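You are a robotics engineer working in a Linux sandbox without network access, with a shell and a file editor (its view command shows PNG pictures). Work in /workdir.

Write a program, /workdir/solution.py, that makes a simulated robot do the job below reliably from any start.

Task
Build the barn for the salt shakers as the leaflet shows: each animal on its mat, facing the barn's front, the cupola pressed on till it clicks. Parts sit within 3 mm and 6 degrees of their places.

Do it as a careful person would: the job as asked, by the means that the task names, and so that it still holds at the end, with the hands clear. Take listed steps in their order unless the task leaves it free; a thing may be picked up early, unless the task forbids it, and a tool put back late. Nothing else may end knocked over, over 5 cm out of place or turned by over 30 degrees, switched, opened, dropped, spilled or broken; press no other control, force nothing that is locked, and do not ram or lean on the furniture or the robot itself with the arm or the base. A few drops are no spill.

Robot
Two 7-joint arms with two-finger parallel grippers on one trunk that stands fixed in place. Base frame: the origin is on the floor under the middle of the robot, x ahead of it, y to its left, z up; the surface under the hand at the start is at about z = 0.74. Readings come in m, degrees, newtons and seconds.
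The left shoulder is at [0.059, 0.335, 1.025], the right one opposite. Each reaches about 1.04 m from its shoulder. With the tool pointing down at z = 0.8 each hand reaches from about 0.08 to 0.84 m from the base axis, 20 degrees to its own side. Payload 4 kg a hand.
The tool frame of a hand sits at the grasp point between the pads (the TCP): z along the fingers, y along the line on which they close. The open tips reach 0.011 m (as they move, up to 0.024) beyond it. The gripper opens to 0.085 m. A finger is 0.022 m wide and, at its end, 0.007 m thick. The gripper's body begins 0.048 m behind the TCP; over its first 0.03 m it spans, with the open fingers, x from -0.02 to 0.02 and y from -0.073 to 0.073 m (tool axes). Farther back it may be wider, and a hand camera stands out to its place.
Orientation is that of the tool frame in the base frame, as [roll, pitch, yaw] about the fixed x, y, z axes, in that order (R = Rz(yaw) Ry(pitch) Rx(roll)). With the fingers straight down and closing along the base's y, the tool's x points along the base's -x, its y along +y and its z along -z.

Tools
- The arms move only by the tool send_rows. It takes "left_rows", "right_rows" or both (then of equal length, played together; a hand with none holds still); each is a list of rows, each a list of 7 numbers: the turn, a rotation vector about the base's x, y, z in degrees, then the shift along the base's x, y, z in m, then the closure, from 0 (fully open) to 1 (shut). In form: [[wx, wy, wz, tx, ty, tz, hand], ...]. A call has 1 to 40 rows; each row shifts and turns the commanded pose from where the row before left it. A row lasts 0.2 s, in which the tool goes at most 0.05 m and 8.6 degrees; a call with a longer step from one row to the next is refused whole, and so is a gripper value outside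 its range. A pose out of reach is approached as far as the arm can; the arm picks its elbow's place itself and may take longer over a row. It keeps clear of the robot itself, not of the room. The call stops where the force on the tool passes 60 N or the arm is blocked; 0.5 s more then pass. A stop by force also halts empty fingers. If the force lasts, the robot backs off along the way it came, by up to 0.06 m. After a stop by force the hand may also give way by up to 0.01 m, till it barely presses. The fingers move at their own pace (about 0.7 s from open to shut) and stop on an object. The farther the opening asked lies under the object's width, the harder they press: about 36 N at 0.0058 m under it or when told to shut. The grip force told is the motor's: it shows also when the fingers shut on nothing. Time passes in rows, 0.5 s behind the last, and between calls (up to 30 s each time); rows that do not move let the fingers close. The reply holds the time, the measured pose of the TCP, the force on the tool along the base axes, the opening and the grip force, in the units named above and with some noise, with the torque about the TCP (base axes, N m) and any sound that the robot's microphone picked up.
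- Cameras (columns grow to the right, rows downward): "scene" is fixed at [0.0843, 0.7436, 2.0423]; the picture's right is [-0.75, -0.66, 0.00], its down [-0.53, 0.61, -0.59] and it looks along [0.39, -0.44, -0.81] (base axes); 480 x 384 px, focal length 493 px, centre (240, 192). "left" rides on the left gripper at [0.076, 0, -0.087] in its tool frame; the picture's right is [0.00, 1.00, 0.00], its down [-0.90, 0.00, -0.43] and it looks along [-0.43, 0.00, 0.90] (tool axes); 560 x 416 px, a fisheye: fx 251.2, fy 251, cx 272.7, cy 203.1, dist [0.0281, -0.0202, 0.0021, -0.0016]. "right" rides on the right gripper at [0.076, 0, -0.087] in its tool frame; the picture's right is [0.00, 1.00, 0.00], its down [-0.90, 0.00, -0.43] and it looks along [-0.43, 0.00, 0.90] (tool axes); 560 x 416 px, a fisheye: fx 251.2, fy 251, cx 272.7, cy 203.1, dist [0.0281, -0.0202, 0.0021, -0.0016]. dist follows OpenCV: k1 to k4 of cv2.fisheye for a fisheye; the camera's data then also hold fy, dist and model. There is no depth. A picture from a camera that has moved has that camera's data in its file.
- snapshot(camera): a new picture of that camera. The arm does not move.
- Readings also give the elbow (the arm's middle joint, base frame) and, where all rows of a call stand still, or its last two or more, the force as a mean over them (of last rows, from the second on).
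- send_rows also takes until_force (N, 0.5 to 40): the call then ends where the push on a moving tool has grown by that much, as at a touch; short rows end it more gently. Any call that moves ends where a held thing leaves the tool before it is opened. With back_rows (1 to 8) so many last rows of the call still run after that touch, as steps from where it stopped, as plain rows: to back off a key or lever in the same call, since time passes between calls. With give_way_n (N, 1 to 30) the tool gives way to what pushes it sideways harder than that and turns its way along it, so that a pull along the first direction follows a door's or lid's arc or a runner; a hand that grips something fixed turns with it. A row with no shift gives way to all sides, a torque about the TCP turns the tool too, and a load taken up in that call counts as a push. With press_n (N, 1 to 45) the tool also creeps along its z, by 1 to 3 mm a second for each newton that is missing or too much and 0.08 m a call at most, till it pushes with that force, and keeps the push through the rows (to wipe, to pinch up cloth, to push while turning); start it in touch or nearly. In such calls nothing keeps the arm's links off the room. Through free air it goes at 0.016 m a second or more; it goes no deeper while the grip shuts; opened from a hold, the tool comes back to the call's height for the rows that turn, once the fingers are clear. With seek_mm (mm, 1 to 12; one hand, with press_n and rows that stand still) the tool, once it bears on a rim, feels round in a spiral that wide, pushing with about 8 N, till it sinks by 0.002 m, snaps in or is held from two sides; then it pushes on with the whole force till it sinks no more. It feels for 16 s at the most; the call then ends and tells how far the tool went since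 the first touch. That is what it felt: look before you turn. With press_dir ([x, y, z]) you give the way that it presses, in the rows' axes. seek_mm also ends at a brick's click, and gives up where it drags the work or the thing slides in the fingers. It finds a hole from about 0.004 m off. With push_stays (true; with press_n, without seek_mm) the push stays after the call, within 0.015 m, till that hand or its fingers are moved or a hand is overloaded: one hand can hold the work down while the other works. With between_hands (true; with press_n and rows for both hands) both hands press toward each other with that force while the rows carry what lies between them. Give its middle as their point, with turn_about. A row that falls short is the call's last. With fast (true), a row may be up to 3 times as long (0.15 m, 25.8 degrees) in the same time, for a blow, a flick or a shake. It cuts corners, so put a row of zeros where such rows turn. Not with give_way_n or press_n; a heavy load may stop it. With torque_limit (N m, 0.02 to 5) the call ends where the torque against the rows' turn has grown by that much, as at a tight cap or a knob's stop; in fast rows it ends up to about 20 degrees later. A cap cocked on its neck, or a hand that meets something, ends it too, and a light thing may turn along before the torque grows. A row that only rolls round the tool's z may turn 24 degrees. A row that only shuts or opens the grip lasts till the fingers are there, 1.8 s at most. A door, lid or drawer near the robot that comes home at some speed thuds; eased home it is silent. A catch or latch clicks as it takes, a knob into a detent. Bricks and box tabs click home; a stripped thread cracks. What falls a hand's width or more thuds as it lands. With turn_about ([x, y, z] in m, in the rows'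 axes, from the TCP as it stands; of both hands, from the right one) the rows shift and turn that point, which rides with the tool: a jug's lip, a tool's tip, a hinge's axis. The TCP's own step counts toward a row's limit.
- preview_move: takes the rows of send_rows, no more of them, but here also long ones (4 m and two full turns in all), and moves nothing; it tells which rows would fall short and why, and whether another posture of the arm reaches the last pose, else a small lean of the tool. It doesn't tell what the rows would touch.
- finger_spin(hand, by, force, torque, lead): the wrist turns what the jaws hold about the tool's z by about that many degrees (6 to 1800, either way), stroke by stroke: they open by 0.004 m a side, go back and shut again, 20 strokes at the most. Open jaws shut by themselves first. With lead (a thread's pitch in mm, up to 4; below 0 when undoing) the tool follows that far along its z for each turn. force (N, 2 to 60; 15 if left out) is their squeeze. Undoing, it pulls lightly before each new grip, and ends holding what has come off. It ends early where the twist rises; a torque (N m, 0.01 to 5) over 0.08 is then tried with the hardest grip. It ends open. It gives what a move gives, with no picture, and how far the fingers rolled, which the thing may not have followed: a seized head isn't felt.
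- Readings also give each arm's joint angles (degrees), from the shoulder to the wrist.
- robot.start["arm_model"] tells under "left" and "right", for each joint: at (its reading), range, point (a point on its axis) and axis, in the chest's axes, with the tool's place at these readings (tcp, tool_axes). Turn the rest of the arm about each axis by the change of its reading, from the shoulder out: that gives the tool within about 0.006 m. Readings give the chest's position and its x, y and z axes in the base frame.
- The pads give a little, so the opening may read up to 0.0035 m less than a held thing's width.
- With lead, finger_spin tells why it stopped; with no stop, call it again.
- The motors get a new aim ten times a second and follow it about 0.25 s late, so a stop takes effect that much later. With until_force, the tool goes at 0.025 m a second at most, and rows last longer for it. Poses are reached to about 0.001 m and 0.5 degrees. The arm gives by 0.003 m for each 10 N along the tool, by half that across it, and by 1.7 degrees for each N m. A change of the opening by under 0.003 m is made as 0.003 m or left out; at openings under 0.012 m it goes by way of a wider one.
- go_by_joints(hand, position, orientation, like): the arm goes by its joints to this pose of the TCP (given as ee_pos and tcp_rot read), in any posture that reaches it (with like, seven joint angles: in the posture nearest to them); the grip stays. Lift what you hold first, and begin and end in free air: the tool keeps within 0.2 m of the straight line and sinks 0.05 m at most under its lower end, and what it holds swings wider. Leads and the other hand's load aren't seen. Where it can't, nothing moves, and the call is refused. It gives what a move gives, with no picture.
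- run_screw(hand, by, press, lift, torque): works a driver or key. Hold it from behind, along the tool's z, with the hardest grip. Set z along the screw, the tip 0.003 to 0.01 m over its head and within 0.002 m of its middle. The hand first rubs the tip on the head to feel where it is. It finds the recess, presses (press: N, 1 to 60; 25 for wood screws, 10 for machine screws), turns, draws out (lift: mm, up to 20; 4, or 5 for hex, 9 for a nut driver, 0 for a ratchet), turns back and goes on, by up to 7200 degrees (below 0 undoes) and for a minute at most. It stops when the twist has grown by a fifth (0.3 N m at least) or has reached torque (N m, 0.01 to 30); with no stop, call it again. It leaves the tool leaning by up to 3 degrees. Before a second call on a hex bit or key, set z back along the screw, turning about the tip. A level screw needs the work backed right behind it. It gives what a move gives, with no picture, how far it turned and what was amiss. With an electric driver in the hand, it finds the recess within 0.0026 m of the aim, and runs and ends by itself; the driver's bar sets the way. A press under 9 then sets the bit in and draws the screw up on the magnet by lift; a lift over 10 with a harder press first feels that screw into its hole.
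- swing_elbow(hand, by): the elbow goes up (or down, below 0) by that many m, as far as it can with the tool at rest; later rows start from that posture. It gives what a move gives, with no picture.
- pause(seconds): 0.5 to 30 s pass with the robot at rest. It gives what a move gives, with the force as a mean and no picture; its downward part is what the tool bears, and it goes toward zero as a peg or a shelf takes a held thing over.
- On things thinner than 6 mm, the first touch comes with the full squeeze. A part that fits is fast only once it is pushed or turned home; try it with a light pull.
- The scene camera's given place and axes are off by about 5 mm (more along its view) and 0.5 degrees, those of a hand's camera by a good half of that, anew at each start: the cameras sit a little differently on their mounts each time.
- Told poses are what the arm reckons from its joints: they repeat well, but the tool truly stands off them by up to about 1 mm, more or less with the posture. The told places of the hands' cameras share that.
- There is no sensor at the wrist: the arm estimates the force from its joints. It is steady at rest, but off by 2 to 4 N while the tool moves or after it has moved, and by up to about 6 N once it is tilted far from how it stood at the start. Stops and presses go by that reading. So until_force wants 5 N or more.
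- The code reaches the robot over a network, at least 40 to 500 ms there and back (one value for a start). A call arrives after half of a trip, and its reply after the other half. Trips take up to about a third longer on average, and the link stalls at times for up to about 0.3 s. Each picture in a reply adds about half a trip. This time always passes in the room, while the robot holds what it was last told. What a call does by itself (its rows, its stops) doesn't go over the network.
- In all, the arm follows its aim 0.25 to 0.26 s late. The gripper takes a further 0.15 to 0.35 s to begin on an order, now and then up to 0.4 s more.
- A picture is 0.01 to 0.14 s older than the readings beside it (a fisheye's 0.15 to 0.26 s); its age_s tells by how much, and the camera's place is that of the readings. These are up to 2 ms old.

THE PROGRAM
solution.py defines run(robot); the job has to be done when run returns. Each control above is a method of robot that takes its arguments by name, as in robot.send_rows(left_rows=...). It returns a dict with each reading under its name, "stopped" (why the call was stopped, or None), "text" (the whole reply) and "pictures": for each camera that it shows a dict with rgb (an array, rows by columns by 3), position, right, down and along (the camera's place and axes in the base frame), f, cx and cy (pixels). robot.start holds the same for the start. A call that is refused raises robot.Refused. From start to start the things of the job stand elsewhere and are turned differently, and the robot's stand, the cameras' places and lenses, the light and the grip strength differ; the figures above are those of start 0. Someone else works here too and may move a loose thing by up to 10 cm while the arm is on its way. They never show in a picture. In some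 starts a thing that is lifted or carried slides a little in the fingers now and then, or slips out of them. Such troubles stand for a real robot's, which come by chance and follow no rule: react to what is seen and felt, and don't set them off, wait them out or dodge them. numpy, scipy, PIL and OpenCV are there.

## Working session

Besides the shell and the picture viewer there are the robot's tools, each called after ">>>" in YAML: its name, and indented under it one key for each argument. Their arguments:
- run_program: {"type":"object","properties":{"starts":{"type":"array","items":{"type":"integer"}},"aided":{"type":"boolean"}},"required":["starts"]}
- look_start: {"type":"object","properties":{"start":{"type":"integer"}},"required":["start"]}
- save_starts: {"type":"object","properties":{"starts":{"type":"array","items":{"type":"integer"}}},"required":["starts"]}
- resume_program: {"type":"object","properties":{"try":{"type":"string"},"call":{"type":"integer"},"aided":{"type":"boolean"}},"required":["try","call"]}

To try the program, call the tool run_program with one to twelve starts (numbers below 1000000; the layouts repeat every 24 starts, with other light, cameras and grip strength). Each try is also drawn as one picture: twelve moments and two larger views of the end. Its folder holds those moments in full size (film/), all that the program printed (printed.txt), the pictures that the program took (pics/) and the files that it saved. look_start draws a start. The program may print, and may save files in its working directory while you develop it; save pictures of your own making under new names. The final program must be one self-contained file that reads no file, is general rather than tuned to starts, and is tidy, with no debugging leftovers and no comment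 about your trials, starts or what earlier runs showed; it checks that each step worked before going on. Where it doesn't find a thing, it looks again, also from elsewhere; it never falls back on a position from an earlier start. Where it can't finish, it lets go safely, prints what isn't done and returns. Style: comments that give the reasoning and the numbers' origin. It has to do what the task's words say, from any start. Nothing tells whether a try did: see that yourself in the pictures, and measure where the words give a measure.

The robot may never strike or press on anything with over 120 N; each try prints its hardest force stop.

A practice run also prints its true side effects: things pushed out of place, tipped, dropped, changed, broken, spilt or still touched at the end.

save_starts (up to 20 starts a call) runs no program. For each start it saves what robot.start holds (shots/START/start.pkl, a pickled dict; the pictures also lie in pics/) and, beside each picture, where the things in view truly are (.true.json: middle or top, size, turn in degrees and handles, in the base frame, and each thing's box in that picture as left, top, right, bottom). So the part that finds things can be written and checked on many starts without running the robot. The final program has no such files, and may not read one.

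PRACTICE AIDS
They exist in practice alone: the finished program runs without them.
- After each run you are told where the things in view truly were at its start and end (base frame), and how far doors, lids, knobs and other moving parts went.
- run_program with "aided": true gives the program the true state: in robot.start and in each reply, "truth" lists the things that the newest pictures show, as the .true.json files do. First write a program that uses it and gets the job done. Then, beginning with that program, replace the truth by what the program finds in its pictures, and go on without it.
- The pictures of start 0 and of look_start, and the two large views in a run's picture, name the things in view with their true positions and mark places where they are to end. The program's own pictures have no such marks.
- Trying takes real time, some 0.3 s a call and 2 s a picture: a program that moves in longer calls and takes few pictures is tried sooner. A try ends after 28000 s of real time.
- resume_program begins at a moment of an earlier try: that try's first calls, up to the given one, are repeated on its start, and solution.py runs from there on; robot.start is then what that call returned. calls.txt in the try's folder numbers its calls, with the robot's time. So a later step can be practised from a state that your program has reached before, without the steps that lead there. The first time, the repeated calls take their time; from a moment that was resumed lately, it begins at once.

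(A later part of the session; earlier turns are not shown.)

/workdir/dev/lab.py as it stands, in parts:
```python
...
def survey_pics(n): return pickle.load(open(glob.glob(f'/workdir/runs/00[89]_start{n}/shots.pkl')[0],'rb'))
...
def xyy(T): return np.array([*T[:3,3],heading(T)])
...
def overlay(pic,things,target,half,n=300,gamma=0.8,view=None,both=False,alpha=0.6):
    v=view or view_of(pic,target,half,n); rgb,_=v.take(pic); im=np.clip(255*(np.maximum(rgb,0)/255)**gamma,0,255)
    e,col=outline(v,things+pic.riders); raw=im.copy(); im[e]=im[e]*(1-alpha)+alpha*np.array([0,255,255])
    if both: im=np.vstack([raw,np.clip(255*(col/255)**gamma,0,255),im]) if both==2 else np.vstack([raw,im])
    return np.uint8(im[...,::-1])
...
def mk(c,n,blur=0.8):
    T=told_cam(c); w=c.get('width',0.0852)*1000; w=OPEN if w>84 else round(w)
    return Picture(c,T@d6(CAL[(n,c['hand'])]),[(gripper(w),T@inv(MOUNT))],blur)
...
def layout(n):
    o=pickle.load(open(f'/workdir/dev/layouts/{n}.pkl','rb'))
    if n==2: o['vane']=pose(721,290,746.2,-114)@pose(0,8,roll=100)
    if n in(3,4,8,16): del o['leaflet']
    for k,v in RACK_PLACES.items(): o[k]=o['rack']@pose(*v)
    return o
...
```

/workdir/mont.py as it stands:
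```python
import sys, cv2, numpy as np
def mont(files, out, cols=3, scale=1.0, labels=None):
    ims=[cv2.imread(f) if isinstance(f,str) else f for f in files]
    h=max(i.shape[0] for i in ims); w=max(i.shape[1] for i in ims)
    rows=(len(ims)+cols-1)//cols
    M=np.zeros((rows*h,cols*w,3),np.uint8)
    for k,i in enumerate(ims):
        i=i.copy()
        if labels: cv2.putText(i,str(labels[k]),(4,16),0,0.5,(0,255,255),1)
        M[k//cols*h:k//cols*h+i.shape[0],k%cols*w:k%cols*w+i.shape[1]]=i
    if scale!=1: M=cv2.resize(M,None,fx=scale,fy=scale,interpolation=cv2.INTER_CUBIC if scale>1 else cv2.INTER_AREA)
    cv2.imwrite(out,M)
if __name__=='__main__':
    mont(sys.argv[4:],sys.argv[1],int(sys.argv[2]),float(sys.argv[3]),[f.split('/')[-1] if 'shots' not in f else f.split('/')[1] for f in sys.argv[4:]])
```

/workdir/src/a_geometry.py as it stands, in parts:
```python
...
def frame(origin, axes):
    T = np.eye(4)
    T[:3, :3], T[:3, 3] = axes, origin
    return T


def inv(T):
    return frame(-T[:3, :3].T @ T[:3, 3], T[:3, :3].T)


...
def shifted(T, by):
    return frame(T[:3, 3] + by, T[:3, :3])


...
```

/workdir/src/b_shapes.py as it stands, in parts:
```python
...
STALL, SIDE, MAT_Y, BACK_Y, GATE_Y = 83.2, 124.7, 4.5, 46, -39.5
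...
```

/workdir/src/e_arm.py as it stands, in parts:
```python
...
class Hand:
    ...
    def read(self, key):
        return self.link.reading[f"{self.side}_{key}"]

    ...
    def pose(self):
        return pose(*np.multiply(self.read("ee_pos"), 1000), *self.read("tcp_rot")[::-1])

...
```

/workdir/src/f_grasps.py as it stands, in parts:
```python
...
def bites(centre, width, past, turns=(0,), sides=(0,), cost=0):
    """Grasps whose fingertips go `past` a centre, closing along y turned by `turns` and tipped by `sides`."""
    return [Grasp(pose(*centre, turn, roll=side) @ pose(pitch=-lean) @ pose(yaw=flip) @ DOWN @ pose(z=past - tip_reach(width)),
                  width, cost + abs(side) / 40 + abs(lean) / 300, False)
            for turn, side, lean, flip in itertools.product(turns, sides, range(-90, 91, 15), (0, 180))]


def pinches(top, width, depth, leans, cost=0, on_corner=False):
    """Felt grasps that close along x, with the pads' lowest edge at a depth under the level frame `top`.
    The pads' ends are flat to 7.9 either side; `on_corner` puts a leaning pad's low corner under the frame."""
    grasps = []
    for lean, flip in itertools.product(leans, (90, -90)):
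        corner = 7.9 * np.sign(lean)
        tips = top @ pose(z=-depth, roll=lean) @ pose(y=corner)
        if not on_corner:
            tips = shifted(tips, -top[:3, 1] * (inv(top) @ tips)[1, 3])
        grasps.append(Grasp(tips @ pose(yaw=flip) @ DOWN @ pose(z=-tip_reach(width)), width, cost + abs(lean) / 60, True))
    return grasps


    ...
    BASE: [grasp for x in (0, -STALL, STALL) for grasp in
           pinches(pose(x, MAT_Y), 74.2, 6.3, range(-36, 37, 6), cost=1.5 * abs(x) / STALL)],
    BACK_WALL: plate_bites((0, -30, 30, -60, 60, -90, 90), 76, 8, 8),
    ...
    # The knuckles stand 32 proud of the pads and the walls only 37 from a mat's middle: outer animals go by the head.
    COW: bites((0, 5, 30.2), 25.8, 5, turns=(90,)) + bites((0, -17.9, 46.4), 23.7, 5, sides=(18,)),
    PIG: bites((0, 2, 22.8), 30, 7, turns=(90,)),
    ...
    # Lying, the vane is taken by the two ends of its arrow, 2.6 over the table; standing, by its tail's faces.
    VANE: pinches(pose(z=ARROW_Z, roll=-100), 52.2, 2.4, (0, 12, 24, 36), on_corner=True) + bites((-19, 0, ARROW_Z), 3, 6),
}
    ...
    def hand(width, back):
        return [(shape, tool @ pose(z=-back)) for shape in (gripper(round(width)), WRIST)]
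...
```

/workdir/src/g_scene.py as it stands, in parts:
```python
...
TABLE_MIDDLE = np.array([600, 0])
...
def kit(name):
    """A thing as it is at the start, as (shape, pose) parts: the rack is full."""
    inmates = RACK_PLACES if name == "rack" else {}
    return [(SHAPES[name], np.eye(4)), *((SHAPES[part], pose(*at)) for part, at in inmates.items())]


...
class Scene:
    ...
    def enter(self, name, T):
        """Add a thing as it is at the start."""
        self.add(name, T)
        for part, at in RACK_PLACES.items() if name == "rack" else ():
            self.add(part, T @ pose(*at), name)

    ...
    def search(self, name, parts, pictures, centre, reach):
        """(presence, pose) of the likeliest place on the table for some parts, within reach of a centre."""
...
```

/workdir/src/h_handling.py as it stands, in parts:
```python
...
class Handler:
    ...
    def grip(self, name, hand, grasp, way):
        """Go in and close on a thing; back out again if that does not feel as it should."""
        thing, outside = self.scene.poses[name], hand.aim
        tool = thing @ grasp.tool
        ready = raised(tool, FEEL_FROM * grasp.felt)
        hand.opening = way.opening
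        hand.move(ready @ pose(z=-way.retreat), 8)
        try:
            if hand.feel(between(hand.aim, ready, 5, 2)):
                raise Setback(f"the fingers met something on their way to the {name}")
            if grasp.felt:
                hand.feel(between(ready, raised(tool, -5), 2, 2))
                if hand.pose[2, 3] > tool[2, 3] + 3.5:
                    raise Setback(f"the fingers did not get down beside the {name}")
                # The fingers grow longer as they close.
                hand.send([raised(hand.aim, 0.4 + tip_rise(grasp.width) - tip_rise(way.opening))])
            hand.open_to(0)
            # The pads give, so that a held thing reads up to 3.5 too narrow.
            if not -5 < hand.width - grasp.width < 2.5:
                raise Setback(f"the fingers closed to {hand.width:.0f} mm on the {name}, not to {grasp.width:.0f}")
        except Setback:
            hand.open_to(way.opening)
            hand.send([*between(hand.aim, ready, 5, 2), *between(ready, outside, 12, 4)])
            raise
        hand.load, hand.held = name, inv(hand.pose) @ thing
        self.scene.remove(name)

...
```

```bash
cd /workdir; cat src/i_task.py dev/overlay.py dev/mock.py build.py dev/fail.py
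```

```text
# ----------------------------------------------------------------------------
# The job.
# ----------------------------------------------------------------------------

Step = collections.namedtuple("Step", "support places")


def step(support, x, y, z, yaws=(0,)):
    return Step(support, [pose(x, y, z, yaw) for yaw in yaws])


LOFT_Z = WALL_HIGH + LOFT_THICK
EITHER_WAY, CROSSWISE, ANY_WAY = (0, 180), (90, -90), range(0, 360, 20)
# The leaflet's steps in their order: what a part stands on, its place in the base's
# frame (x to the right seen from the front, y to the back) and the yaws that fit.
STEPS = {"back wall": step("base", 0, BACK_Y, 0),
         "right end wall": step("base", SIDE, MAT_Y, 0, CROSSWISE),
         "left end wall": step("base", -SIDE, MAT_Y, 0, CROSSWISE),
         "cow": step("base", -STALL, MAT_Y, 0),
         "pig": step("base", 0, MAT_Y, 0),
         "rabbit": step("base", STALL, MAT_Y, 0),
         "right divider": step("base", STALL / 2, MAT_Y, 0, CROSSWISE),
         "left divider": step("base", -STALL / 2, MAT_Y, 0, CROSSWISE),
         "right gate": step("base", STALL, GATE_Y, 0),
         "middle gate": step("base", 0, GATE_Y, 0),
         "left gate": step("base", -STALL, GATE_Y, 0),
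         "loft": step("base", 0, MAT_Y, LOFT_Z, EITHER_WAY),
         "gable": step("loft", 0, MAT_Y + LOFT_SLOT_Y, LOFT_Z),
         "hen": step("loft", -LOFT_MAT, MAT_Y, LOFT_Z),
         "owl": step("loft", LOFT_MAT, MAT_Y, LOFT_Z),
         "rail": step("loft", 0, MAT_Y - LOFT_SLOT_Y, LOFT_Z),
         "roof": step("loft", 0, MAT_Y, LOFT_Z, EITHER_WAY),
         "cupola": step("roof", 0, MAT_Y, LOFT_Z + PLINTH, ANY_WAY),
         "vane": step("cupola", 0, MAT_Y, LOFT_Z + PLINTH + CUPOLA_HIGH, ANY_WAY)}

TOLERANCE = (2.0, 4.0)      # the task's 3 mm and 6 degrees, less what the measuring may err by
BARN = Shape(box(296, 132, (-20, 130), RED))        # the room that the barn will take near the table
SMALL = ("cow", "pig", "rabbit", "hen", "owl", "cupola", "vane")

ELBOW_ROOM = 18     # left between the barn and what waits beside it; the knuckles overhang the base by 14


def handy(hands, scene, name, T, site):
    """Whether a thing at T is out of the way, and can be fetched with ease when the barn has grown up to its turn."""
    if not Room([(BARN, site)]).clears([(SHAPES[name], T)], ELBOW_ROOM):
        return False
    before = list(STEPS)[:list(STEPS).index(name)]
    built = [(BASE, site), *((SHAPES[part], site @ STEPS[part].places[0]) for part in before)]
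    plan = choose(hands, name, T, [site @ place for place in STEPS[name].places],
                  Room([TABLE, *built, *scene.things([name, "base", *before])]))
    return plan is not None and plan.cost < (5.5 if name == "vane" else 2.5)       # the vane goes in with a leaning hand


def parking(hands, scene, name, site):
    """A good place for a small thing to wait, or None. The table stands square to
    the robot, so the rectangle round all that stands on it is part of it."""
    here, room = scene.poses[name], scene.room([name])
    points = np.concatenate([apply(T, shape.skin(12))[:, :2] for shape, T in scene.things(["leaflet"])])
    low, high = points.min(0) + 15, np.minimum(points.max(0) - 15, 740)
    around_it = Room([*scene.things([name]), (BARN, site)])
    probe = Shape(lathe([(25, 0), (25, 200)], RED, sides=8))
    spots = []
    for x, y in itertools.product(np.arange(low[0], high[0], 22), np.arange(low[1], high[1], 22)):
        gap = around_it.gap([(probe, pose(x, y, TABLE_Z))], 60)
        if gap > ELBOW_ROOM:
            spots.append((((60 - gap) / 20) ** 2 + math.hypot(x - here[0, 3], y - here[1, 3]) / 400, x, y))
    for _, x, y in sorted(spots)[:30]:
        places = [pose(x, y, yaw=heading(site) + turn) @ RESTS[name] for turn in (0, 90, 180, 270)]
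        places = [T for T in places if handy(hands, scene, name, T, site)]
        plan = choose(hands, name, here, places, room)
        if plan and plan.cost < 2.5:
            return places[plan.goal]
    return None


def sites(scene):
    """Places to build at, best first: facing the robot, where both hands reach all of the barn, with little to clear away."""
    here, fixed = scene.poses["base"], Room(scene.things(("base", *SMALL)))
    small = [Room([(SHAPES[name], scene.poses[name])]) for name in SMALL if name in scene.poses]
    rated = []
    for site in [here, *(pose(x, y, here[2, 3], yaw) for x in range(470, 671, 20) for y in range(-100, 101, 15)
                         for yaw in range(-120, -59, 10))]:
        x, y, turn = site[0, 3], site[1, 3], wrap(heading(site) + 90)
        cost = ((x - 560) / 55) ** 2 + (y / 70) ** 2 + (turn / 25) ** 2 + (site is not here)
        gap = fixed.gap([(BARN, site)], 40) if cost < 7 else 0
        if gap > 12:
            crowd = sum(not thing.clears([(BARN, site)], ELBOW_ROOM) for thing in small)
            rated.append((cost + ((40 - gap) / 15) ** 2 + 0.6 * crowd, len(rated), site))
    kept = []
    for _, _, site in sorted(rated):
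        if not any(np.all(np.less(apart(site, other), (40, 25))) for other in kept):
            kept.append(site)
    return kept


def plan_site(hands, scene):
    """Where to build, and which small things are to wait where."""
    for site in sites(scene)[:8]:
        future, parkings = scene.copy(), []
        for name in SMALL:
            if name in future.poses and not handy(hands, future, name, future.poses[name], site):
                place = parking(hands, future, name, site)
                if place is not None:
                    future.add(name, place)
                    parkings.append((name, place))
                elif not Room([(BARN, site)]).clears([(SHAPES[name], future.poses[name])], ELBOW_ROOM):
                    break
        else:
            return site, parkings
    raise Setback("there is no room to build the barn within reach")


class Builder(Handler):
    def unfold(self):
        """Raise both hands and take them home, elbows up."""
        for hand in self.hands:
            hand.move(raised(hand.aim, max(hand.arm.home[2, 3] - hand.aim[2, 3], 1)), 40)
        for hand in self.hands:
            home = hand.arm.home
            self.link.call("go_by_joints", hand=hand.side, position=(home[:3, 3] / 1000).tolist(), like=hand.arm.joints(home),
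                           orientation=Rotation.from_matrix(home[:3, :3]).as_euler("xyz", degrees=True).tolist())
            hand.aim = hand.pose

    def survey(self):
        pictures = self.overview()
        for name in RESTS:
            seen, T = self.scene.search(name, kit(name), pictures, TABLE_MIDDLE, 800)
            if seen >= GLIMPSED:
                self.scene.enter(name, T)

    def lay_base(self):
        """Clear a site and bring the base there."""
        site, parkings = plan_site(self.hands, self.scene)
        for name, place in parkings:
            self.carry(name, lambda: [place])
        here, room = self.scene.poses["base"], self.scene.room(["base"])
        if site is here:
            return
        if choose(self.hands, "base", here, [site], room) is None:
            halts = [pose(x, y, site[2, 3], yaw) for x in (560, 600, 640, 700) for y in (-40, 0, 40) for yaw in range(0, 360, 20)]
            self.carry("base", lambda: [T for T in halts if room.clears([(BASE, raised(T, 20))], 15)])
        self.carry("base", lambda: [site])

    def error(self, name, places):
        """How far a part is from the nearest of some places, as a share of the tolerance."""
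        T = inv(self.scene.poses["base"]) @ self.scene.poses[name]
        if places is STEPS[name].places and len(places) == len(ANY_WAY):
            places = [places[0] @ pose(yaw=heading(T))]
        return min(max(np.divide(apart(place, T), TOLERANCE)) for place in places)

    def fit_in(self, name):
        support, places = STEPS[name]
        if name not in self.scene.poses:
            self.find(name)
        if self.scene.supports[name] != support or self.error(name, places) > 1:
            self.carry(name, lambda: [self.scene.poses["base"] @ place for place in places], support)
        if self.error(name, places) > 1:
            raise Setback(f"the {name} is not quite in its place")

    def point_vane(self):
        """The vane went in as the hand could hold it; on the leaflet it points to the right."""
        place = STEPS["vane"].places[:1]
        for _ in range(5):
            if self.error("vane", place) <= 1:
                return
            self.turn("vane", wrap(heading(self.scene.poses["base"]) - heading(self.scene.poses["vane"])))
        raise Setback("the vane does not point to the right")

    def recover(self):
        """Get both hands free after a setback."""
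        for hand in self.hands:
            if hand.load:
                raise RuntimeError("holding")

    def build(self):
        jobs = [("the hands' first move", self.unfold), ("the search for the parts", self.survey), ("the base", self.lay_base),
                *((f"the {name}", functools.partial(self.fit_in, name)) for name in STEPS), ("the vane's turn", self.point_vane)]
        for index, (title, job) in enumerate(jobs):
            for _ in range(4):
                try:
                    job()
                    break
                except Setback as setback:
                    print(f"Setback with {title}: {setback}.")
                    self.recover()
            else:
                print("Not done:", ", ".join(title for title, _ in jobs[index:]))
                break
        for hand in self.hands:
            self.rest(hand)


def run(robot):
    Builder(robot).build()


# ---- development overlay ----
import pickle, base64, traceback, time as _time
np.set_printoptions(precision=1, suppress=True, linewidth=250)
_D = dict(n=0, t=0.0, truth={}, events=[], ckpt={}, f=None, b=None, pres=[])
def _log(*a):
    print('%4d %6.1f' % (_D['n'], _D['t']), *a, file=_D['f'], flush=True)
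def _six(T): return np.r_[T[:3, 3], Rotation.from_matrix(T[:3, :3]).as_rotvec(degrees=True)]
def _xyy(T): return np.array([*T[:3, 3], heading(T)])
class _Spy:
    def __init__(s, r): s._r = r; s.start = r.start; s.Refused = r.Refused
    def __getattr__(s, k):
        f = getattr(s._r, k)
        def g(**a):
            try: r = f(**a)
            except s._r.Refused as e: _D['n'] += 1; _log('REFUSED', k, e); raise
            _D['n'] += 1; _D['t'] = r.get('time', _D['t'])
            for t in r.get('truth') or []: _D['truth'].setdefault(t['name'], []).append((_D['n'], np.array(t['centre']) * 1000, t.get('yaw')))
            if k == 'snapshot': r['pictures'][a['camera']]['n'] = (_D['n'], a['camera']); return r
            h = 'left' if 'left_rows' in a or a.get('hand') == 'left' else 'right'
            extra = [l for l in r['text'].splitlines() if not l.startswith(('left_', 'right_', 'time', 'chest')) and l.strip()]
            _log('   .', h[0], k if k != 'send_rows' else len(a[h + '_rows']), {x: y for x, y in a.items() if x in ('until_force', 'press_n')} or '', np.array(r[h + '_ee_pos']) * 1000,
                 'F', np.array(r[h + '_ft_force']), 'w%.1f' % (r[h + '_width'] * 1000), 'q', np.round(r[h + '_joint angles']).astype(int), ' | '.join(extra)[:300])
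            return r
        return g
def _wrap(cls, name, after=None, before=None):
    old = getattr(cls, name)
    def new(self, *a, **k):
        c = before(self, *a, **k) if before else None
        try: r = old(self, *a, **k)
        except Setback as e: _log('!!', name, e); raise
        if after: after(self, r, c, *a, **k)
        return r
    setattr(cls, name, new)
_presence = presence
def presence(*a):
    p = _presence(*a); _D['pres'].append(p); return p
def _pic(h, p, c, shot=None): pass
_hp = Hand.picture
def _picture(self, shot=None):
    shot = shot or self.snapshot(); p = _hp(self, shot); p.n = shot[0].get('n'); o = _D['b'].other(self)
    p.meta = (p.n, p.camera, shot[1], self.width, o.pose, o.width); return p
Hand.picture = _picture
def _event(kind, name, T, pictures, **more):
    b = _D['b']; _D['events'].append(dict(kind=kind, name=name, T=T, n=_D['n'], pics=[p.meta for p in pictures], poses=dict(b.scene.poses), supports=dict(b.scene.supports), loads=[(h.load, h.pose @ h.held) for h in b.hands if h.load], **more))
def _refit(s, r, T0, name, pictures, *a, **k):
    _log('refit', name, r, 'p%.2f' % _D['pres'][-1], 'moved', _xyy(inv(T0) @ s.poses[name]), 'at', _xyy(s.poses[name])); _event('refit', name, T0, pictures)
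_wrap(Scene, 'refit', _refit, lambda s, name, *a, **k: s.poses[name])
def _search(s, r, c, name, parts, pictures, centre, reach):
    _log('search', name, 'p%.2f' % r[0], None if r[1] is None else _xyy(r[1])); _event('search', name, r[1], pictures)
_wrap(Scene, 'search', _search)
def _measure(s, r, c, name, guess, pictures, support, *a):
    rel = _six(inv(s.scene.poses['base'] @ STEPS[name].places[0]) @ r) if support else ''
    _log('measure', name, 'views', [p.n[0] for p in pictures], 'p%.2f' % _D['pres'][-1], 'shift', _six(inv(guess) @ r), 'rel', rel); _event('measure', name, r, pictures)
_wrap(Handler, 'measure', _measure, lambda s, name, guess, pictures, *a: _event('guess', name, guess, pictures))
_wrap(Handler, 'lower', lambda s, r, c, *a: _log('lower above %.1f' % r))
def _grip(s, name, hand, grasp, way):
    _log('GRIP', name, hand.side, 'tip', apply(grasp.tool, (0, 0, tip_reach(grasp.width))), 'w', grasp.width, 'lean %.0f' % angle((s.scene.poses[name] @ grasp.tool)[:3, 2], (0, 0, -1)), 'open %.0f margin %.1f' % way[:2])
_wrap(Handler, 'grip', None, _grip)
for _m in ('take', 'place', 'travel', 'turn', 'find'): _wrap(Handler, _m)
def _state(b):
    return dict(scene=b.scene.__dict__, hands=[{k: v for k, v in h.__dict__.items() if k not in ('link', 'arm')} for h in b.hands], own={k: v for k, v in b.__dict__.items() if k not in ('link', 'hands', 'scene')}, clicks=b.link.clicks)
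def _save():
    pickle.dump({k: _D[k] for k in ('truth', 'events', 'ckpt')}, open('dev.pkl', 'wb'))
def _job(title):
    def before(s, *a):
        key = a[0] if a else title
        if (_D['n'], key) not in _D['ckpt']: _D['ckpt'][_D['n'], key] = pickle.dumps(_state(s))
        _log('=====', key); _save()
    return before
_RESUME = None
_STOP = None
def run(robot):
    _D['f'] = open('log.txt', 'w'); t0 = _time.process_time()
    b = _D['b'] = Builder(_Spy(robot))
    for m in ('lay_base', 'fit_in', 'point_vane'): _wrap(Builder, m, None, _job(m))
    if _STOP:
        def halt(s, name):
            if name == _STOP: raise SystemExit
        _wrap(Builder, 'fit_in', None, halt)
    if _RESUME:
        (n, key), blob = pickle.loads(base64.b64decode(_RESUME)); st = pickle.loads(blob); _D['n'] = n
        b.scene.__dict__.update(st['scene']); b.__dict__.update(st['own']); b.link.clicks = st['clicks']
        for h, d in zip(b.hands, st['hands']): h.__dict__.update(d)
        if 'left_ee_pos' not in robot.start: b.link.call('pause', seconds=0.5)
        b.unfold = b.survey = lambda: None
        if key != 'lay_base': b.lay_base = lambda: None
    try: b.build()
    except SystemExit: pass
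    except Exception: print(traceback.format_exc()[-600:]); _log(traceback.format_exc())
    _save(); print('calls', _D['n'], 't %.0f' % _D['t'], 'cpu %.0f' % (_time.process_time() - t0))
"kinematic mock with perfect vision: tests the planning alone. usage: python dev/mock.py layouts..."
exec(open('/workdir/dev/lab.py').read())
import traceback
class Fake:
    class Refused(Exception): pass
    def __init__(s,n):
        st=pickle.load(open(f'/workdir/shots/{n}/start.pkl','rb')); s.start={k:v for k,v in st.items() if k!='pictures'}; s.r=dict(s.start); s.T={}; s.t=0; s.calls=0
        for h in('left','right'): s.T[h]=pose(*np.array(st[h+'_ee_pos'])*1000,*st[h+'_tcp_rot'][::-1])
    def upd(s,h):
        T=s.T[h]; s.r=dict(s.r); s.r[h+'_ee_pos']=T[:3,3]/1000; s.r[h+'_tcp_rot']=Rotation.from_matrix(T[:3,:3]).as_euler('xyz',degrees=True)
        q=Arm(h).joints(T); old=s.r[h+'_joint angles'][6]; s.r[h+'_joint angles']=q
    def go_by_joints(s,hand,position,orientation,like):
        s.T[hand]=pose(*np.array(position)*1000,*orientation[::-1]); s.upd(hand); s.r['stopped']=None; s.r['text']=''; return s.r
    def send_rows(s,left_rows=None,right_rows=None,until_force=None,**kw):
        h='left' if left_rows else 'right'; s.calls+=1; s.t+=0.7
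        for r in left_rows or right_rows:
            assert norm(r[3:6])<=0.05 and norm(r[:3])<=8.6,r
            s.T[h]=frame(s.T[h][:3,3]+np.array(r[3:6])*1000,spin(r[:3])@s.T[h][:3,:3]); s.t+=max(.2,norm(r[3:6])/.025 if until_force else 0)
        s.upd(h); s.r[h+'_width']=max(OPEN*(1-r[6]),s.w)/1000 if r[6]==1 else OPEN*(1-r[6])/1000; s.r['stopped']=None; s.r['text']='click'; return s.r
    w=0
TB='-t' in sys.argv
class Pic:
    def __init__(s,cam): s.camera=cam; s.riders=[]
class M(Builder):
    def survey(s):
        o=layout(s.n)
        if s.n in LEAF: o['leaflet']=pose(*LEAF[s.n][:2],746,LEAF[s.n][2],roll=-30)
        for k in RESTS:
            if k in o: s.scene.add(k,o[k])
        for k in RACK_PLACES: s.scene.add(k,o[k],'rack')
        s.scene.refit=lambda *a,**k:True
    def picture(s,hand,shot=None): s.pics+=1; return Pic(hand.pose@hand.mount)
    def measure(s,name,guess,pictures,*a):
        if len(pictures)<2: s.log.append('ONEVIEW')
        return guess
    def lower(s,hand,tool): hand.feel(between(hand.aim,tool,2,2)); return 0
    def grip(s,name,hand,grasp,way):
        s.link.robot.w=grasp.width; old=hand.feel
        if grasp.felt:
            z=(s.scene.poses[name]@grasp.tool)[2,3]; hand.feel=lambda path,force=7:old([T for T in path if T[2,3]>=z-.5],force)
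        super().grip(name,hand,grasp,way); hand.__dict__.pop('feel',None); s.way=way
    def recover(s):
        if TB: traceback.print_exc()
        pickle.dump((s.scene.poses,s.scene.supports,[(h.aim,h.load,h.held,h.width) for h in s.hands]),open(f'/workdir/v/fail{s.n}.pkl','wb')); raise Setback('stop')
    def turn(s,name,by): s.log.append('turn %.0f'%by); s.cur='turn'; super().turn(name,by)
    def take(s,name,goals):
        s.cur=name; start=s.scene.poses[name]; t=time.time(); p=super().take(name,goals); g=goals()[p.goal]; a=p.hand.arm
        w2=access(name,g,p.grasp,s.scene.room()); c=apply(p.grasp.tool,(0,0,tip_reach(p.grasp.width)))
        s.log.append('%-14s %s tip%s w%.0f lean %2.0f/%2.0f ease %.1f/%.1f margin %.1f/%.1f cost %.1f to %s'%(name,p.hand.side[0],c.round(),p.grasp.width,angle((start@p.grasp.tool)[:3,2],(0,0,-1)),angle((g@p.grasp.tool)[:3,2],(0,0,-1)),a.ease(start@p.grasp.tool),a.ease(g@p.grasp.tool),s.way.margin,w2.margin,p.cost,xyy(g).round()))
        s.costs.append((round(p.cost,1),name)); return p
LEAF={0:(790,440,-80),12:(795,437,-93),1:(900,360,-90),3:(790,400,-90),4:(850,400,-85),8:(760,500,-90),16:(748,400,-87)}
if __name__=='__main__':
  V='-v' in sys.argv
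  for n in [int(a) for a in sys.argv[1:] if a[0]!='-']:
    f=Fake(n); b=M(f); b.n=n; b.log=[]; b.costs=[]; b.cur=''; b.pics=0; t=time.time(); res='OK'
    try: b.build()
    except Setback as e: res='FAIL %s: %s'%(b.cur,e)
    except Exception: res=traceback.format_exc()
    if V: print('\n'.join(b.log))
    print(n,res,'base',xyy(b.scene.poses.get('base',I4)).round(),'moves',sum(l!='ONEVIEW' for l in b.log),'oneview',b.log.count('ONEVIEW'),'sim %.0fs calls %d pics %d cpu %.0fs'%(f.t,f.calls,b.pics,time.time()-t),[(float(c),k) for c,k in sorted(b.costs)[-3:] if c>2],flush=True)
    pickle.dump(b.scene.poses,open(f'/workdir/v/end{n}.pkl','wb'))
"python build.py [dev [stop=NAME] [resume=RUN:KEY[:k]]]"
import sys,glob,pickle,base64
s=''.join(open(f).read() for f in sorted(glob.glob('/workdir/src/*.py')))
a=dict(x.split('=') for x in sys.argv[2:])
if sys.argv[1:2]==['dev']:
    o=open('/workdir/dev/overlay.py').read()
    if 'stop' in a: o=o.replace('_STOP = None','_STOP = %r'%a['stop'])
    if 'resume' in a:
        run,key,*k=a['resume'].split(':'); c=pickle.load(open(f'/workdir/runs/{run}/dev.pkl','rb'))['ckpt']
        item=[i for i in c.items() if i[0][1]==key][int(k[0]) if k else 0]; print('resume at call',item[0][0])
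        o=o.replace('_RESUME = None','_RESUME = %r'%base64.b64encode(pickle.dumps(item)).decode())
    s+=o
open('/workdir/solution.py','w').write(s); compile(s,'solution.py','exec'); print(len(s.splitlines()),'lines')
__name__='x'
exec(open('dev/mock.py').read())
def failed(n):
    b=M(Fake(n)); b.n=n; P,S,H=pickle.load(open(f'v/fail{n}.pkl','rb')); b.scene.poses,b.scene.supports=P,S
    for h,(aim,load,held,w) in zip(b.hands,H): h.aim,h.load,h.held=aim,load,held; b.link.robot.T[h.side]=aim; b.link.robot.upd(h.side); b.link.robot.r[h.side+'_width']=w/1000
    b.link.reading=b.link.robot.r
    return b
def side_view(things,eye,target=(520,0,950),f=420,n=400):
    v=View(aimed(np.array(eye,float),np.array(target,float)),1/f,-n/2/f,-n/2/f,n,n)
    return np.uint8(np.clip(draw(v,things)[0][...,::-1],0,255)).copy()
```

```bash
cd /workdir; cat dev/lab.py; ls runs; cut -c1-220 runs/010_start6/log.txt | tail -60
```

```text
"dev helpers on top of the src pieces"
import glob,pickle,json,sys,time,os
os.environ.setdefault('OMP_NUM_THREADS','1'); os.environ.setdefault('OPENBLAS_NUM_THREADS','1')
sys.path.insert(0,'/workdir')
for _f in sorted(glob.glob('/workdir/src/*.py')): exec(compile(open(_f).read(),_f,'exec'))
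from mont import mont
np.set_printoptions(precision=2,suppress=True,linewidth=200)
def told_cam(c):
    R=np.array([c['right'],c['down'],c['along']]).T; U,_,V=np.linalg.svd(R)
    return frame(np.array(c['position'])*1000,U@V)
def d6(d): return frame(d[:3],spin(np.array(d[3:6],float)))
def to6(T): return np.r_[T[:3,3],Rotation.from_matrix(T[:3,:3]).as_rotvec(degrees=True)]
def survey_pics(n): return pickle.load(open(glob.glob(f'/workdir/runs/00[89]_start{n}/shots.pkl')[0],'rb'))
def shots(r): return pickle.load(open(f'/workdir/runs/{r}/shots.pkl','rb'))
def xyy(T): return np.array([*T[:3,3],heading(T)])
def view_of(pic,target,half,n):
    o=pic.camera[:3,3]; d=norm(target-o); p=2*half/d/n
    return View(aimed(o,np.array(target,float)),p,-p*(n-1)/2,-p*(n-1)/2,n,n)
def outline(view,things):
    col,near,own=draw(view,things)
    l=np.log(col+10); e=np.zeros(near.shape,bool)
    e[:,1:]|=(np.abs(l[:,1:]-l[:,:-1]).max(2)>0.07)|(np.abs(near[:,1:]-near[:,:-1])>0.02*near[:,1:]); e[1:]|=(np.abs(l[1:]-l[:-1]).max(2)>0.07)|(np.abs(near[1:]-near[:-1])>0.02*near[1:])
    return e,col
def overlay(pic,things,target,half,n=300,gamma=0.8,view=None,both=False,alpha=0.6):
    v=view or view_of(pic,target,half,n); rgb,_=v.take(pic); im=np.clip(255*(np.maximum(rgb,0)/255)**gamma,0,255)
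    e,col=outline(v,things+pic.riders); raw=im.copy(); im[e]=im[e]*(1-alpha)+alpha*np.array([0,255,255])
    if both: im=np.vstack([raw,np.clip(255*(col/255)**gamma,0,255),im]) if both==2 else np.vstack([raw,im])
    return np.uint8(im[...,::-1])
def shape_fit(build,p0,sig,views,iters=6,times=2,verbose=True,step=None,blur=1.15,freeze=None):
    """build(p,k) -> (things, others, picture) for view k. views: list of View. sig: prior sd per parameter"""
    p=np.array(p0,float); sig=np.array(sig,float); free=np.flatnonzero(sig)
    step=np.minimum(sig*0.3,np.where(sig>=8,2.0,0.3)) if step is None else np.array(step,float)
    def rend(p,k,full=False):
        th,ot,pic,v=build(p,k,views[k]); col,near,own=draw(v.finer(times),th+ot)
        e=edges(cv2.resize(col,(v.width,v.height),interpolation=cv2.INTER_AREA),blur)
        if not full: return e
        own=cv2.resize(own,(v.width,v.height),interpolation=cv2.INTER_NEAREST_EXACT); near=cv2.resize(near,(v.width,v.height),interpolation=cv2.INTER_NEAREST_EXACT)
        mine=(own>=0)&(own<len(th)); rgb,inside=v.take(pic); sp=cv2.dilate(near*mine,np.ones((7,7),np.uint8))
        return e,edges(rgb,0.8),(sp>0)&~grown(~inside|((near*~mine>1.04*sp)&(sp>0)),3)
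    for it in range(iters):
        H=np.zeros((len(free),)*2); g=np.zeros(len(free)); S=np.zeros(3)
        for k in range(len(views)):
            e,s,m=rend(p,k,True); B=lambda a:cv2.GaussianBlur(a,(0,0),2.5)
            es,ee,ss=B((e*s).sum(2)),B((e*e).sum(2)),B((s*s).sum(2))
            gain=np.clip(es/(ee+0.02),0,1.3); w=1/(0.1+np.maximum(ss-gain*es,0)); m&=ee>0.05
            gw=(gain*np.sqrt(w))[m][:,None]; r=((s-gain[...,None]*e)[m]*np.sqrt(w[m])[:,None]).ravel()
            S+=[(e*s)[m].sum(),(e*e)[m].sum(),(s*s)[m].sum()]
            J=np.zeros((len(free),len(r)),np.float32)
            for j,i in enumerate(free):
                if freeze and freeze(i,k): continue
                a=p.copy(); a[i]+=step[i]; b=p.copy(); b[i]-=step[i]
                J[j]=((rend(a,k)-rend(b,k))[m]*gw).ravel()/(2*step[i])
            H+=J@J.T; g+=J@r
        H=H/60+np.diag(1/sig[free]**2); g=g/60-(p-p0)[free]/sig[free]**2
        d=np.linalg.solve(H,g); d=np.clip(d*1.2,-4*step[free],4*step[free]); p[free]+=d
        if verbose: print(it,'score %.3f'%(S[0]/np.sqrt(S[1]*S[2])),'max step %.2f'%np.abs(d/step[free]).max(),flush=True)
    sd=np.zeros(len(p)); sd[free]=np.sqrt(np.diag(np.linalg.inv(H)))
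    return p,sd
I4=np.eye(4); DOWN=pose(pitch=180)
CAL=pickle.load(open('/workdir/dev/calib.pkl','rb'))
CAL[(15,'right')]=np.load('/workdir/dev/c15r.npy')[:6]
def mk(c,n,blur=0.8):
    T=told_cam(c); w=c.get('width',0.0852)*1000; w=OPEN if w>84 else round(w)
    return Picture(c,T@d6(CAL[(n,c['hand'])]),[(gripper(w),T@inv(MOUNT))],blur)
def truth(S):
    o={}
    for c in S:
        for t in c.get('truth') or []:
            if t not in o.setdefault(t['name'],[]): o[t['name']].append(t)
    return o
def tpose(t,z): return pose(t['centre'][0]*1000,t['centre'][1]*1000,z,t['yaw'])
import re
class Snip:
    "source with «value» or «value|sd» marks; the snippet must set PARTS=[(shape,pose)..]"
    def __init__(s,src):
        s.bits=re.split('«(.*?)»',src); m=[b.split('|') for b in s.bits[1::2]]
        s.p=np.array([float(a[0]) for a in m]); s.sig=np.array([float(a[1]) if len(a)>1 else 2. for a in m]); s.cache={}
    def text(s,p,nd=None,marks=False):
        b=list(s.bits)
        f=lambda v:repr(float(v)) if nd is None else ('%g'%(round(v,nd)+0))
        b[1::2]=[('«%s|%g»'%(f(v),g) if marks else f(v)) for v,g in zip(p,s.sig)]
        return ''.join(b)
    def make(s,p=None):
        p=s.p if p is None else p; k=p.tobytes()
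        if k not in s.cache:
            if len(s.cache)>400: s.cache.clear()
            env=dict(globals()); exec(s.text(p),env); s.cache[k]=env['PARTS']
        return s.cache[k]
def snip_fit(sn,pics,poses,views,others=None,iters=4,times=2,blur=1.1):
    def build(p,k,v): return [(s,poses[k]@q) for s,q in sn.make(p)],(others[k] if others else [])+pics[k].riders,pics[k],v
    sn.p,sd=shape_fit(build,sn.p,sn.sig,views,iters=iters,times=times,blur=blur); return sd
def auto_view(pic,parts,T,c=1): return Match(pic,[(s,T@q) for s,q in parts],[],c).view
def colours(pics,things_k,views):
    "median seen colour for each drawn colour, relative to the table/ref"
    acc={}
    for p,th,v in zip(pics,things_k,views):
        col,near,own=draw(v,th+p.riders); flat=draw(v,[(Shape(*s.solids,shaded=False),T) for s,T in th]+p.riders)[0]; rgb,ins=v.take(p)
        key=(flat@[65536,256,1]).astype(int)
        for k in np.unique(key):
            m=cv2.erode(np.uint8((key==k)&ins),np.ones((2,2),np.uint8))>0
            if m.sum()>3: acc.setdefault(k,[]).append(rgb[m]/(col[m]/flat[m]))
    return {(k>>16,(k>>8)&255,k&255):np.median(np.concatenate(v),0) for k,v in acc.items()}
def model_fit(name,pics,T0,rounds=2,freedom=(30,30,1,.5,.5,30),iters=2,times=1,others=None,joint=False,show=None):
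    sn=Snip(open(f'/workdir/dev/s_{name}.txt').read())
    for r in range(rounds):
        if joint: poses=[fit(sn.make(),T0,pics,others or [],freedom=freedom).pose]*len(pics)
        else: poses=[fit(sn.make(),T0,[p],others or [],freedom=freedom).pose for p in pics]
        views=[auto_view(p,sn.make(),T) for p,T in zip(pics,poses)]
        sd=snip_fit(sn,pics,poses,views,others=[others]*len(pics) if others else None,iters=iters,times=times)
    print(sn.text(sn.p,1)); print(sd); print(np.mean([xyy(T) for T in poses],0),np.std([xyy(T) for T in poses],0))
    open(f'/workdir/dev/s_{name}.out','w').write(sn.text(sn.p,2,True))
    th=[[(s,T@q) for s,q in sn.make()]+(others or []) for T in poses]
    c=colours(pics,th,views)
    for k,v in c.items(): print(tuple(map(int,k)),v.round())
    return sn,poses,th
def pix_ray(p,u,v):
    L=p.lens; x=(u+.5-L['cx'])/L['f']; y=(v+.5-L['cy'])/L['fy']; td=math.hypot(x,y); t=td
    for _ in range(8): t=td/np.polyval([*L['dist'][::-1],1],t*t)
    return p.camera[:3,:3]@[math.sin(t)*x/td,math.sin(t)*y/td,math.cos(t)]
def triang(obs):
    A=np.zeros((3,3)); b=np.zeros(3)
    for p,u,v in obs: d=pix_ray(p,u,v); P=np.eye(3)-np.outer(d,d); A+=P; b+=P@p.camera[:3,3]
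    return np.linalg.solve(A,b)
def planar(p,T,w,h,res=0.25,step=10):
    "picture of the x-z plane of T"
    u=(np.arange(int(w/res))+.5)*res-w/2; v=h-(np.arange(int(h/res))+.5)*res
    P=np.dstack(np.broadcast_arrays(u[None],0*u[None],v[:,None])); U,V,ins=p.pixels(apply(inv(p.camera)@T,P))
    im=np.uint8(np.clip(255*(np.maximum(cv2.remap(p.rgb,U,V,cv2.INTER_CUBIC),0)/255)**.8,0,255))[...,::-1].copy()
    for x in range(-int(w/2/step)*step,int(w/2)+1,step):
        for z in range(0,h,step): cv2.drawMarker(im,(int((x+w/2)/res),int((h-z)/res)),(255,255,0),cv2.MARKER_CROSS,5 if x%50 or z%50 else 13,1)
    return im
def layout(n):
    o=pickle.load(open(f'/workdir/dev/layouts/{n}.pkl','rb'))
    if n==2: o['vane']=pose(721,290,746.2,-114)@pose(0,8,roll=100)
    if n in(3,4,8,16): del o['leaflet']
    for k,v in RACK_PLACES.items(): o[k]=o['rack']@pose(*v)
    return o
def topmap(o,res=4,extra=()):
    H=20000; v=View(frame((650,0,740+H),np.array([[0,-1,0],[-1,0,0],[0,0,-1.]])),res/H,-700/H,-450/H,int(1400/res),int(900/res))
    im=np.uint8(np.clip(draw(v,[(SHAPES[k],T) for k,T in o.items()]+list(extra))[0][...,::-1],0,255)).copy()
    px=lambda x,y:(int((700-y)/res),int((1100-x)/res))
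    for s in(1,-1): cv2.circle(im,px(59,335*s),int(720/res),(255,0,0),1)
    for x in range(300,1100,100): cv2.line(im,px(x,10),px(x,-10),(0,0,0),1+(x==500))
    return im
def mosaic(pics,res=4,z=740):
    X,Y=np.meshgrid(1250-res*np.arange(int(1150/res)),850-res*np.arange(int(1700/res)),indexing='ij'); P=np.dstack([X,Y,0*X+z]); out=np.zeros((*X.shape,3),np.float32); best=np.full(X.shape,1e9)
    for p in pics:
        L=apply(inv(p.camera),P); u,v,ins=p.pixels(L); d=np.linalg.norm(L,axis=2)+400*((v>225)&(abs(u-273)>40)|(v>330)); m=ins&(d<best)
        out[m]=cv2.remap(p.rgb,u,v,cv2.INTER_LINEAR)[m]; best[m]=d[m]
    im=np.uint8(np.clip(out[...,::-1],0,255)).copy()
    for x in range(200,1300,100):
        for y in range(-800,900,100): cv2.circle(im,(int((850-y)/res),int((1250-x)/res)),1+(x==500 or y==0),(255,255,0),-1)
    return im
def devrun(r): return pickle.load(open(f'/workdir/runs/{r}/dev.pkl','rb'))
def load_pic(r,meta):
    (n,side),cam,tool,w,op,ow=meta; f=picfile(r,n); assert side in f
    d=json.load(open(f[:-3]+'json')); d['rgb']=cv2.imread(f)[...,::-1]
    p=Picture(d,cam,[(gripper(round(w)),tool),(gripper(round(ow)),op),(WRIST,op)]); p.n=(n,side); return p
def event(r,kind,name,k=0):
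    e=[e for e in devrun(r)['events'] if e['kind']==kind and e['name']==name][k]
    sc=Scene(); sc.poses,sc.supports=e['poses'],e['supports']
    return e,sc,[load_pic(r,m) for m in e['pics']]

def picfile(r,n):
    calls=[int(l.split()[0]) for l in open(f'/workdir/runs/{r}/calls.txt') if 'snapshot' in l]
    fs=sorted((f for f in glob.glob(f'/workdir/runs/{r}/pics/*.png') if '/000_' not in f),key=lambda f:int(os.path.basename(f).split('_')[0]))
    return dict(zip(calls[::-1],fs[::-1]))[n]
002_start1
004_start0
005_start15
006_start15
007_start15
007_start39
008_start0
008_start1
008_start10
008_start11
008_start2
008_start3
008_start4
008_start5
008_start6
008_start7
008_start8
008_start9
009_start12
009_start13
009_start14
009_start15
009_start16
009_start17
009_start18
009_start19
009_start20
009_start21
009_start22
009_start23
010_start0
010_start15
010_start4
010_start6
  68  211.1    . r 4  [ 370.1 -490.2 1110.2] F [ 1.4  2.4 -0.8] w85.3 q [-86  17 -77  88  16  88  39] right joints allow a turn about the tool's z of: [230.0, -180.0]
  69  216.2    . l 21  [747.7 307.9 916.1] F [-1.   1.4  0. ] w22.4 q [ -8  65 -17  24   1  93 -88] left joints allow a turn about the tool's z of: [270.0, -90.0]
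  70  216.2 refit rack True p0.83 moved [ 0.5  0.7  0.  -0. ] at [621.6 289.3 756.  -91.9]
  70  216.2 GRIP back wall left tip [ 2.1  0.  68.3] w 8 lean 15 open 22 margin 7.0
  71  218.8    . l 4  [748.  307.2 915.9] F [-1.6  1.1  0. ] w22.4 q [ -8  65 -17  24   1  93 -88] left joints allow a turn about the tool's z of: [270.0, -90.0]
  72  222.8    . l 15 {'until_force': 7} [747.8 289.8 848.7] F [-0.4  2.4  0.4] w22.4 q [ -8  66 -17  34   1  82 -88] left joints allow a turn about the tool's z of: [280.0, -90.0]
  73  224.3    . l 1  [747.7 289.9 849.1] F [-1.9  1.2  0.8] w8.2 q [ -7  67 -17  33   1  82 -88] left joints allow a turn about the tool's z of: [280.0, -90.0]
  74  226.0    . l 4  [748.4 289.  865.1] F [-1.6  2.2  0.3] w8.2 q [ -7  66 -17  32   0  84 -88] left joints allow a turn about the tool's z of: [270.0, -90.0]
  75  227.8    . l 24  [748.3 289.2 916.8] F [-0.7  2.5 -0.5] w0.0 q [ -6  65 -16  24   0  92 -89] left joints allow a turn about the tool's z of: [270.0, -90.0] | stopped in row 4 (left hand): the held thing left the to
  75  227.8 !! travel the left hand was stopped: stopped in row 4 (left hand): the held thing left the tool; the commanded pose is now the measured one
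  75  227.8 !! place the left hand was stopped: stopped in row 4 (left hand): the held thing left the tool; the commanded pose is now the measured one
  75  227.8 !! fit_in the left hand was stopped: stopped in row 4 (left hand): the held thing left the tool; the commanded pose is now the measured one
  75  227.8 !! fit_in the left hand was stopped: stopped in row 4 (left hand): the held thing left the tool; the commanded pose is now the measured one
  75  227.8 Traceback (most recent call last):
  File "solution.py", line 1781, in build
    job()
    ~~~^^
  File "solution.py", line 1825, in new
    try: r = old(self, *a, **k)
             ~~~^^^^^^^^^^^^^^^
  File "solution.py", line 1825, in new
    try: r = old(self, *a, **k)
             ~~~^^^^^^^^^^^^^^^
  File "solution.py", line 1756, in fit_in
    self.carry(name, lambda: [self.scene.poses["base"] @ place for place in places], support)
    ~~~~~~~~~~^^^^^^^^^^^^^^^^^^^^^^^^^^^^^^^^^^^^^^^^^^^^^^^^^^^^^^^^^^^^^^^^^^^^^^^^^^^^^^^
  File "solution.py", line 1573, in carry
    self.place(plan.hand, plan.grasp, lambda: goals()[plan.goal], support)
    ~~~~~~~~~~^^^^^^^^^^^^^^^^^^^^^^^^^^^^^^^^^^^^^^^^^^^^^^^^^^^^^^^^^^^^
  File "solution.py", line 1825, in new
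    try: r = old(self, *a, **k)
             ~~~^^^^^^^^^^^^^^^
  File "solution.py", line 1547, in place
    tool = self.line_up(hand, goal, support)
  File "solution.py", line 1514, in line_up
    self.travel(hand, hover(name, goal(), self.scene.room()) @ inv(hand.held))
    ~~~~~~~~~~~^^^^^^^^^^^^^^^^^^^^^^^^^^^^^^^^^^^^^^^^^^^^^^^^^^^^^^^^^^^^^^^
  File "solution.py", line 1825, in new
    try: r = old(self, *a, **k)
             ~~~^^^^^^^^^^^^^^^
  File "solution.py", line 1350, in travel
    hand.follow(path or [hand.aim])
    ~~~~~~~~~~~^^^^^^^^^^^^^^^^^^^^
  File "solution.py", line 1004, in follow
    raise Setback(f"the {self.side} hand was stopped: {stopped}")
<run_path>.Setback: the left hand was stopped: stopped in row 4 (left hand): the held thing left the tool; the commanded pose is now the measured one

During handling of the above exception, another exception occurred:

Traceback (most recent call last):
  File "solution.py", line 1883, in run
    try: b.build()
         ~~~~~~~^^
  File "solution.py", line 1785, in build
    self.recover()
    ~~~~~~~~~~~~^^
  File "solution.py", line 1773, in recover
    raise RuntimeError("holding")
RuntimeError: holding
```

View /workdir/start0/pics/000_scene.png

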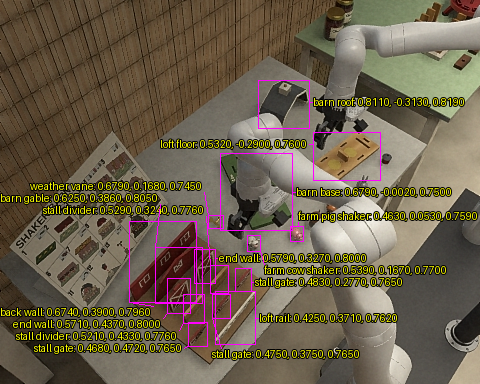

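```bash
cd /workdir; python - <<'E'
import re
def sub(f,a,b):
    s=open(f).read(); assert s.count(a)==1,(f,a,s.count(a)); open(f,'w').write(s.replace(a,b))
sub('src/f_grasps.py','''def pinches(top, width, depth, leans, cost=0, on_corner=False):
    """Felt grasps that close along x, with the pads' lowest edge at a depth under the level frame `top`.
    The pads' ends are flat to 7.9 either side; `on_corner` puts a leaning pad's low corner under the frame."""
    grasps = []
    for lean, flip in itertools.product(leans, (90, -90)):
        corner = 7.9 * np.sign(lean)
        tips = top @ pose(z=-depth, roll=lean) @ pose(y=corner)
        if not on_corner:
            tips = shifted(tips, -top[:3, 1] * (inv(top) @ tips)[1, 3])
''','''def pinches(top, width, depth, leans, cost=0):
    """Felt grasps that close along x, with the pads' lowest edge at a depth under the level frame `top`
    and the middle of what they touch right under it. The pads' ends are flat to 7.9 either side;
    as they lean, that middle moves out to their low corner."""
    grasps = []
    for lean, flip in itertools.product(leans, (90, -90)):
        tips = top @ pose(z=-depth, roll=lean) @ pose(y=7.9 * np.sign(lean))
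        tips = shifted(tips, -top[:3, 1] * (inv(top) @ tips)[1, 3] * max(1 - abs(lean) / (4.5 * depth), 0))
''')
sub('src/f_grasps.py','pinches(pose(x, MAT_Y), 74.2','pinches(pose(x), 74.2')
sub('src/f_grasps.py',', on_corner=True)',')')
sub('src/f_grasps.py','bites((0, 5, 30.2), 25.8, 5','bites((0, 5, 30.2), 29.5, 5')
sub('src/h_handling.py','if not -5 < hand.width - grasp.width < 2.5:','if not -6 < hand.width - grasp.width < 5:')
sub('dev/overlay.py',"and l.strip()]","and l.strip() and 'joints allow' not in l]")
E
cat > t.py <<'E'
exec(open('dev/lab.py').read())
for n in map(int,sys.argv[1:]):
    S=survey_pics(n); P=[mk(c,n) for c in S[:7]]
    o=layout(n); sc=Scene()
    for k in ('rack','base','loft','roof'): sc.enter(k,o[k])
    t=time.time(); p,T=sc.search('leaflet',kit('leaflet'),P,TABLE_MIDDLE,800)
    print(n,[c.get('tag') for c in S[:7]] if n==0 else '','%.2f'%p,None if T is None else (xyy(T).round(),xyy(inv(o['rack'])@T).round()),'%.1fs'%(time.time()-t),flush=True)
E
(python t.py 0 1 2 3 4 5 6 7 8 9 10 11 > v/o1 2>&1 &  python t.py 12 13 14 15 16 17 18 19 20 21 22 23 > v/o2 2>&1; wait); cat v/o1 v/o2
```

```text
0 ['L0', 'R0', 'R1', 'R2', 'R3', 'L1', 'L2'] 0.64 (array([201., 100., 746., -90.]), array([ 252., -368.,  -10.,   -5.])) 3.4s
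1  0.00 None 3.7s
2  0.15 (array([ 746.,  725.,  746., -150.]), array([-456.,  183.,  -10.,  -59.])) 3.5s
3  0.48 (array([ 657., -744.,  746.,    0.]), array([1138.,   74.,  -10.,   90.])) 4.1s
4  0.38 (array([644., 639., 746., 179.]), array([-350.,  129.,  -10., -103.])) 3.8s
5  0.30 (array([ 750.,  781.,  746., -146.]), array([-437.,  171.,  -10.,  -61.])) 3.8s
6  0.68 (array([836., 296., 746., -92.]), array([-14., 214., -10.,  -0.])) 4.9s
7  0.66 (array([203., 157., 746., -90.]), array([ 197., -387.,  -10.,    1.])) 3.7s
8  0.47 (array([ 635.,  819.,  746., -179.]), array([-376.,  -12.,  -10.,  -78.])) 4.0s
9  0.25 (array([251., 249., 746., -90.]), array([ 256., -349.,  -10.,   18.])) 3.7s
10  0.36 (array([666., 654., 746., 180.]), array([-415.,  -39.,  -10.,  -87.])) 4.5s
11  0.42 (array([669., 751., 746., 180.]), array([-450.,  144.,  -10.,  -92.])) 3.8s
12  0.47 (array([ 691., -693.,  746.,    0.]), array([1088.,  110.,  -10.,   90.])) 4.1s
13  0.61 (array([202.,  91., 746., -90.]), array([ 347., -331.,  -10.,    0.])) 3.6s
14  0.68 (array([881., 296., 746., -83.]), array([ 25., 274., -10.,   3.])) 3.8s
15  0.21 (array([603., 682., 746., 171.]), array([-405.,   23.,  -10.,  -92.])) 3.7s
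16  0.65 (array([748., 399., 746., -87.]), array([-39., 254., -10.,   7.])) 3.5s
17  0.66 (array([727., 230., 746., -88.]), array([ 21., 181., -10.,   5.])) 4.1s
18  0.69 (array([752., 294., 746., -94.]), array([-65., 196., -10.,  -6.])) 4.4s
19  0.70 (array([884., 335., 746., -89.]), array([-111.,  208.,  -10.,   27.])) 4.4s
20  0.68 (array([826., 347., 746., -89.]), array([-102.,  277.,  -10.,   11.])) 4.0s
21  0.65 (array([625., 385., 746., -96.]), array([-55., 195., -10.,  -4.])) 4.2s
22  0.25 (array([ 732.,  734.,  746., -135.]), array([-488.,  208.,  -10.,  -45.])) 4.1s
23  0.38 (array([650., 654., 746., 180.]), array([-433.,   18.,  -10.,  -84.])) 4.4s
```

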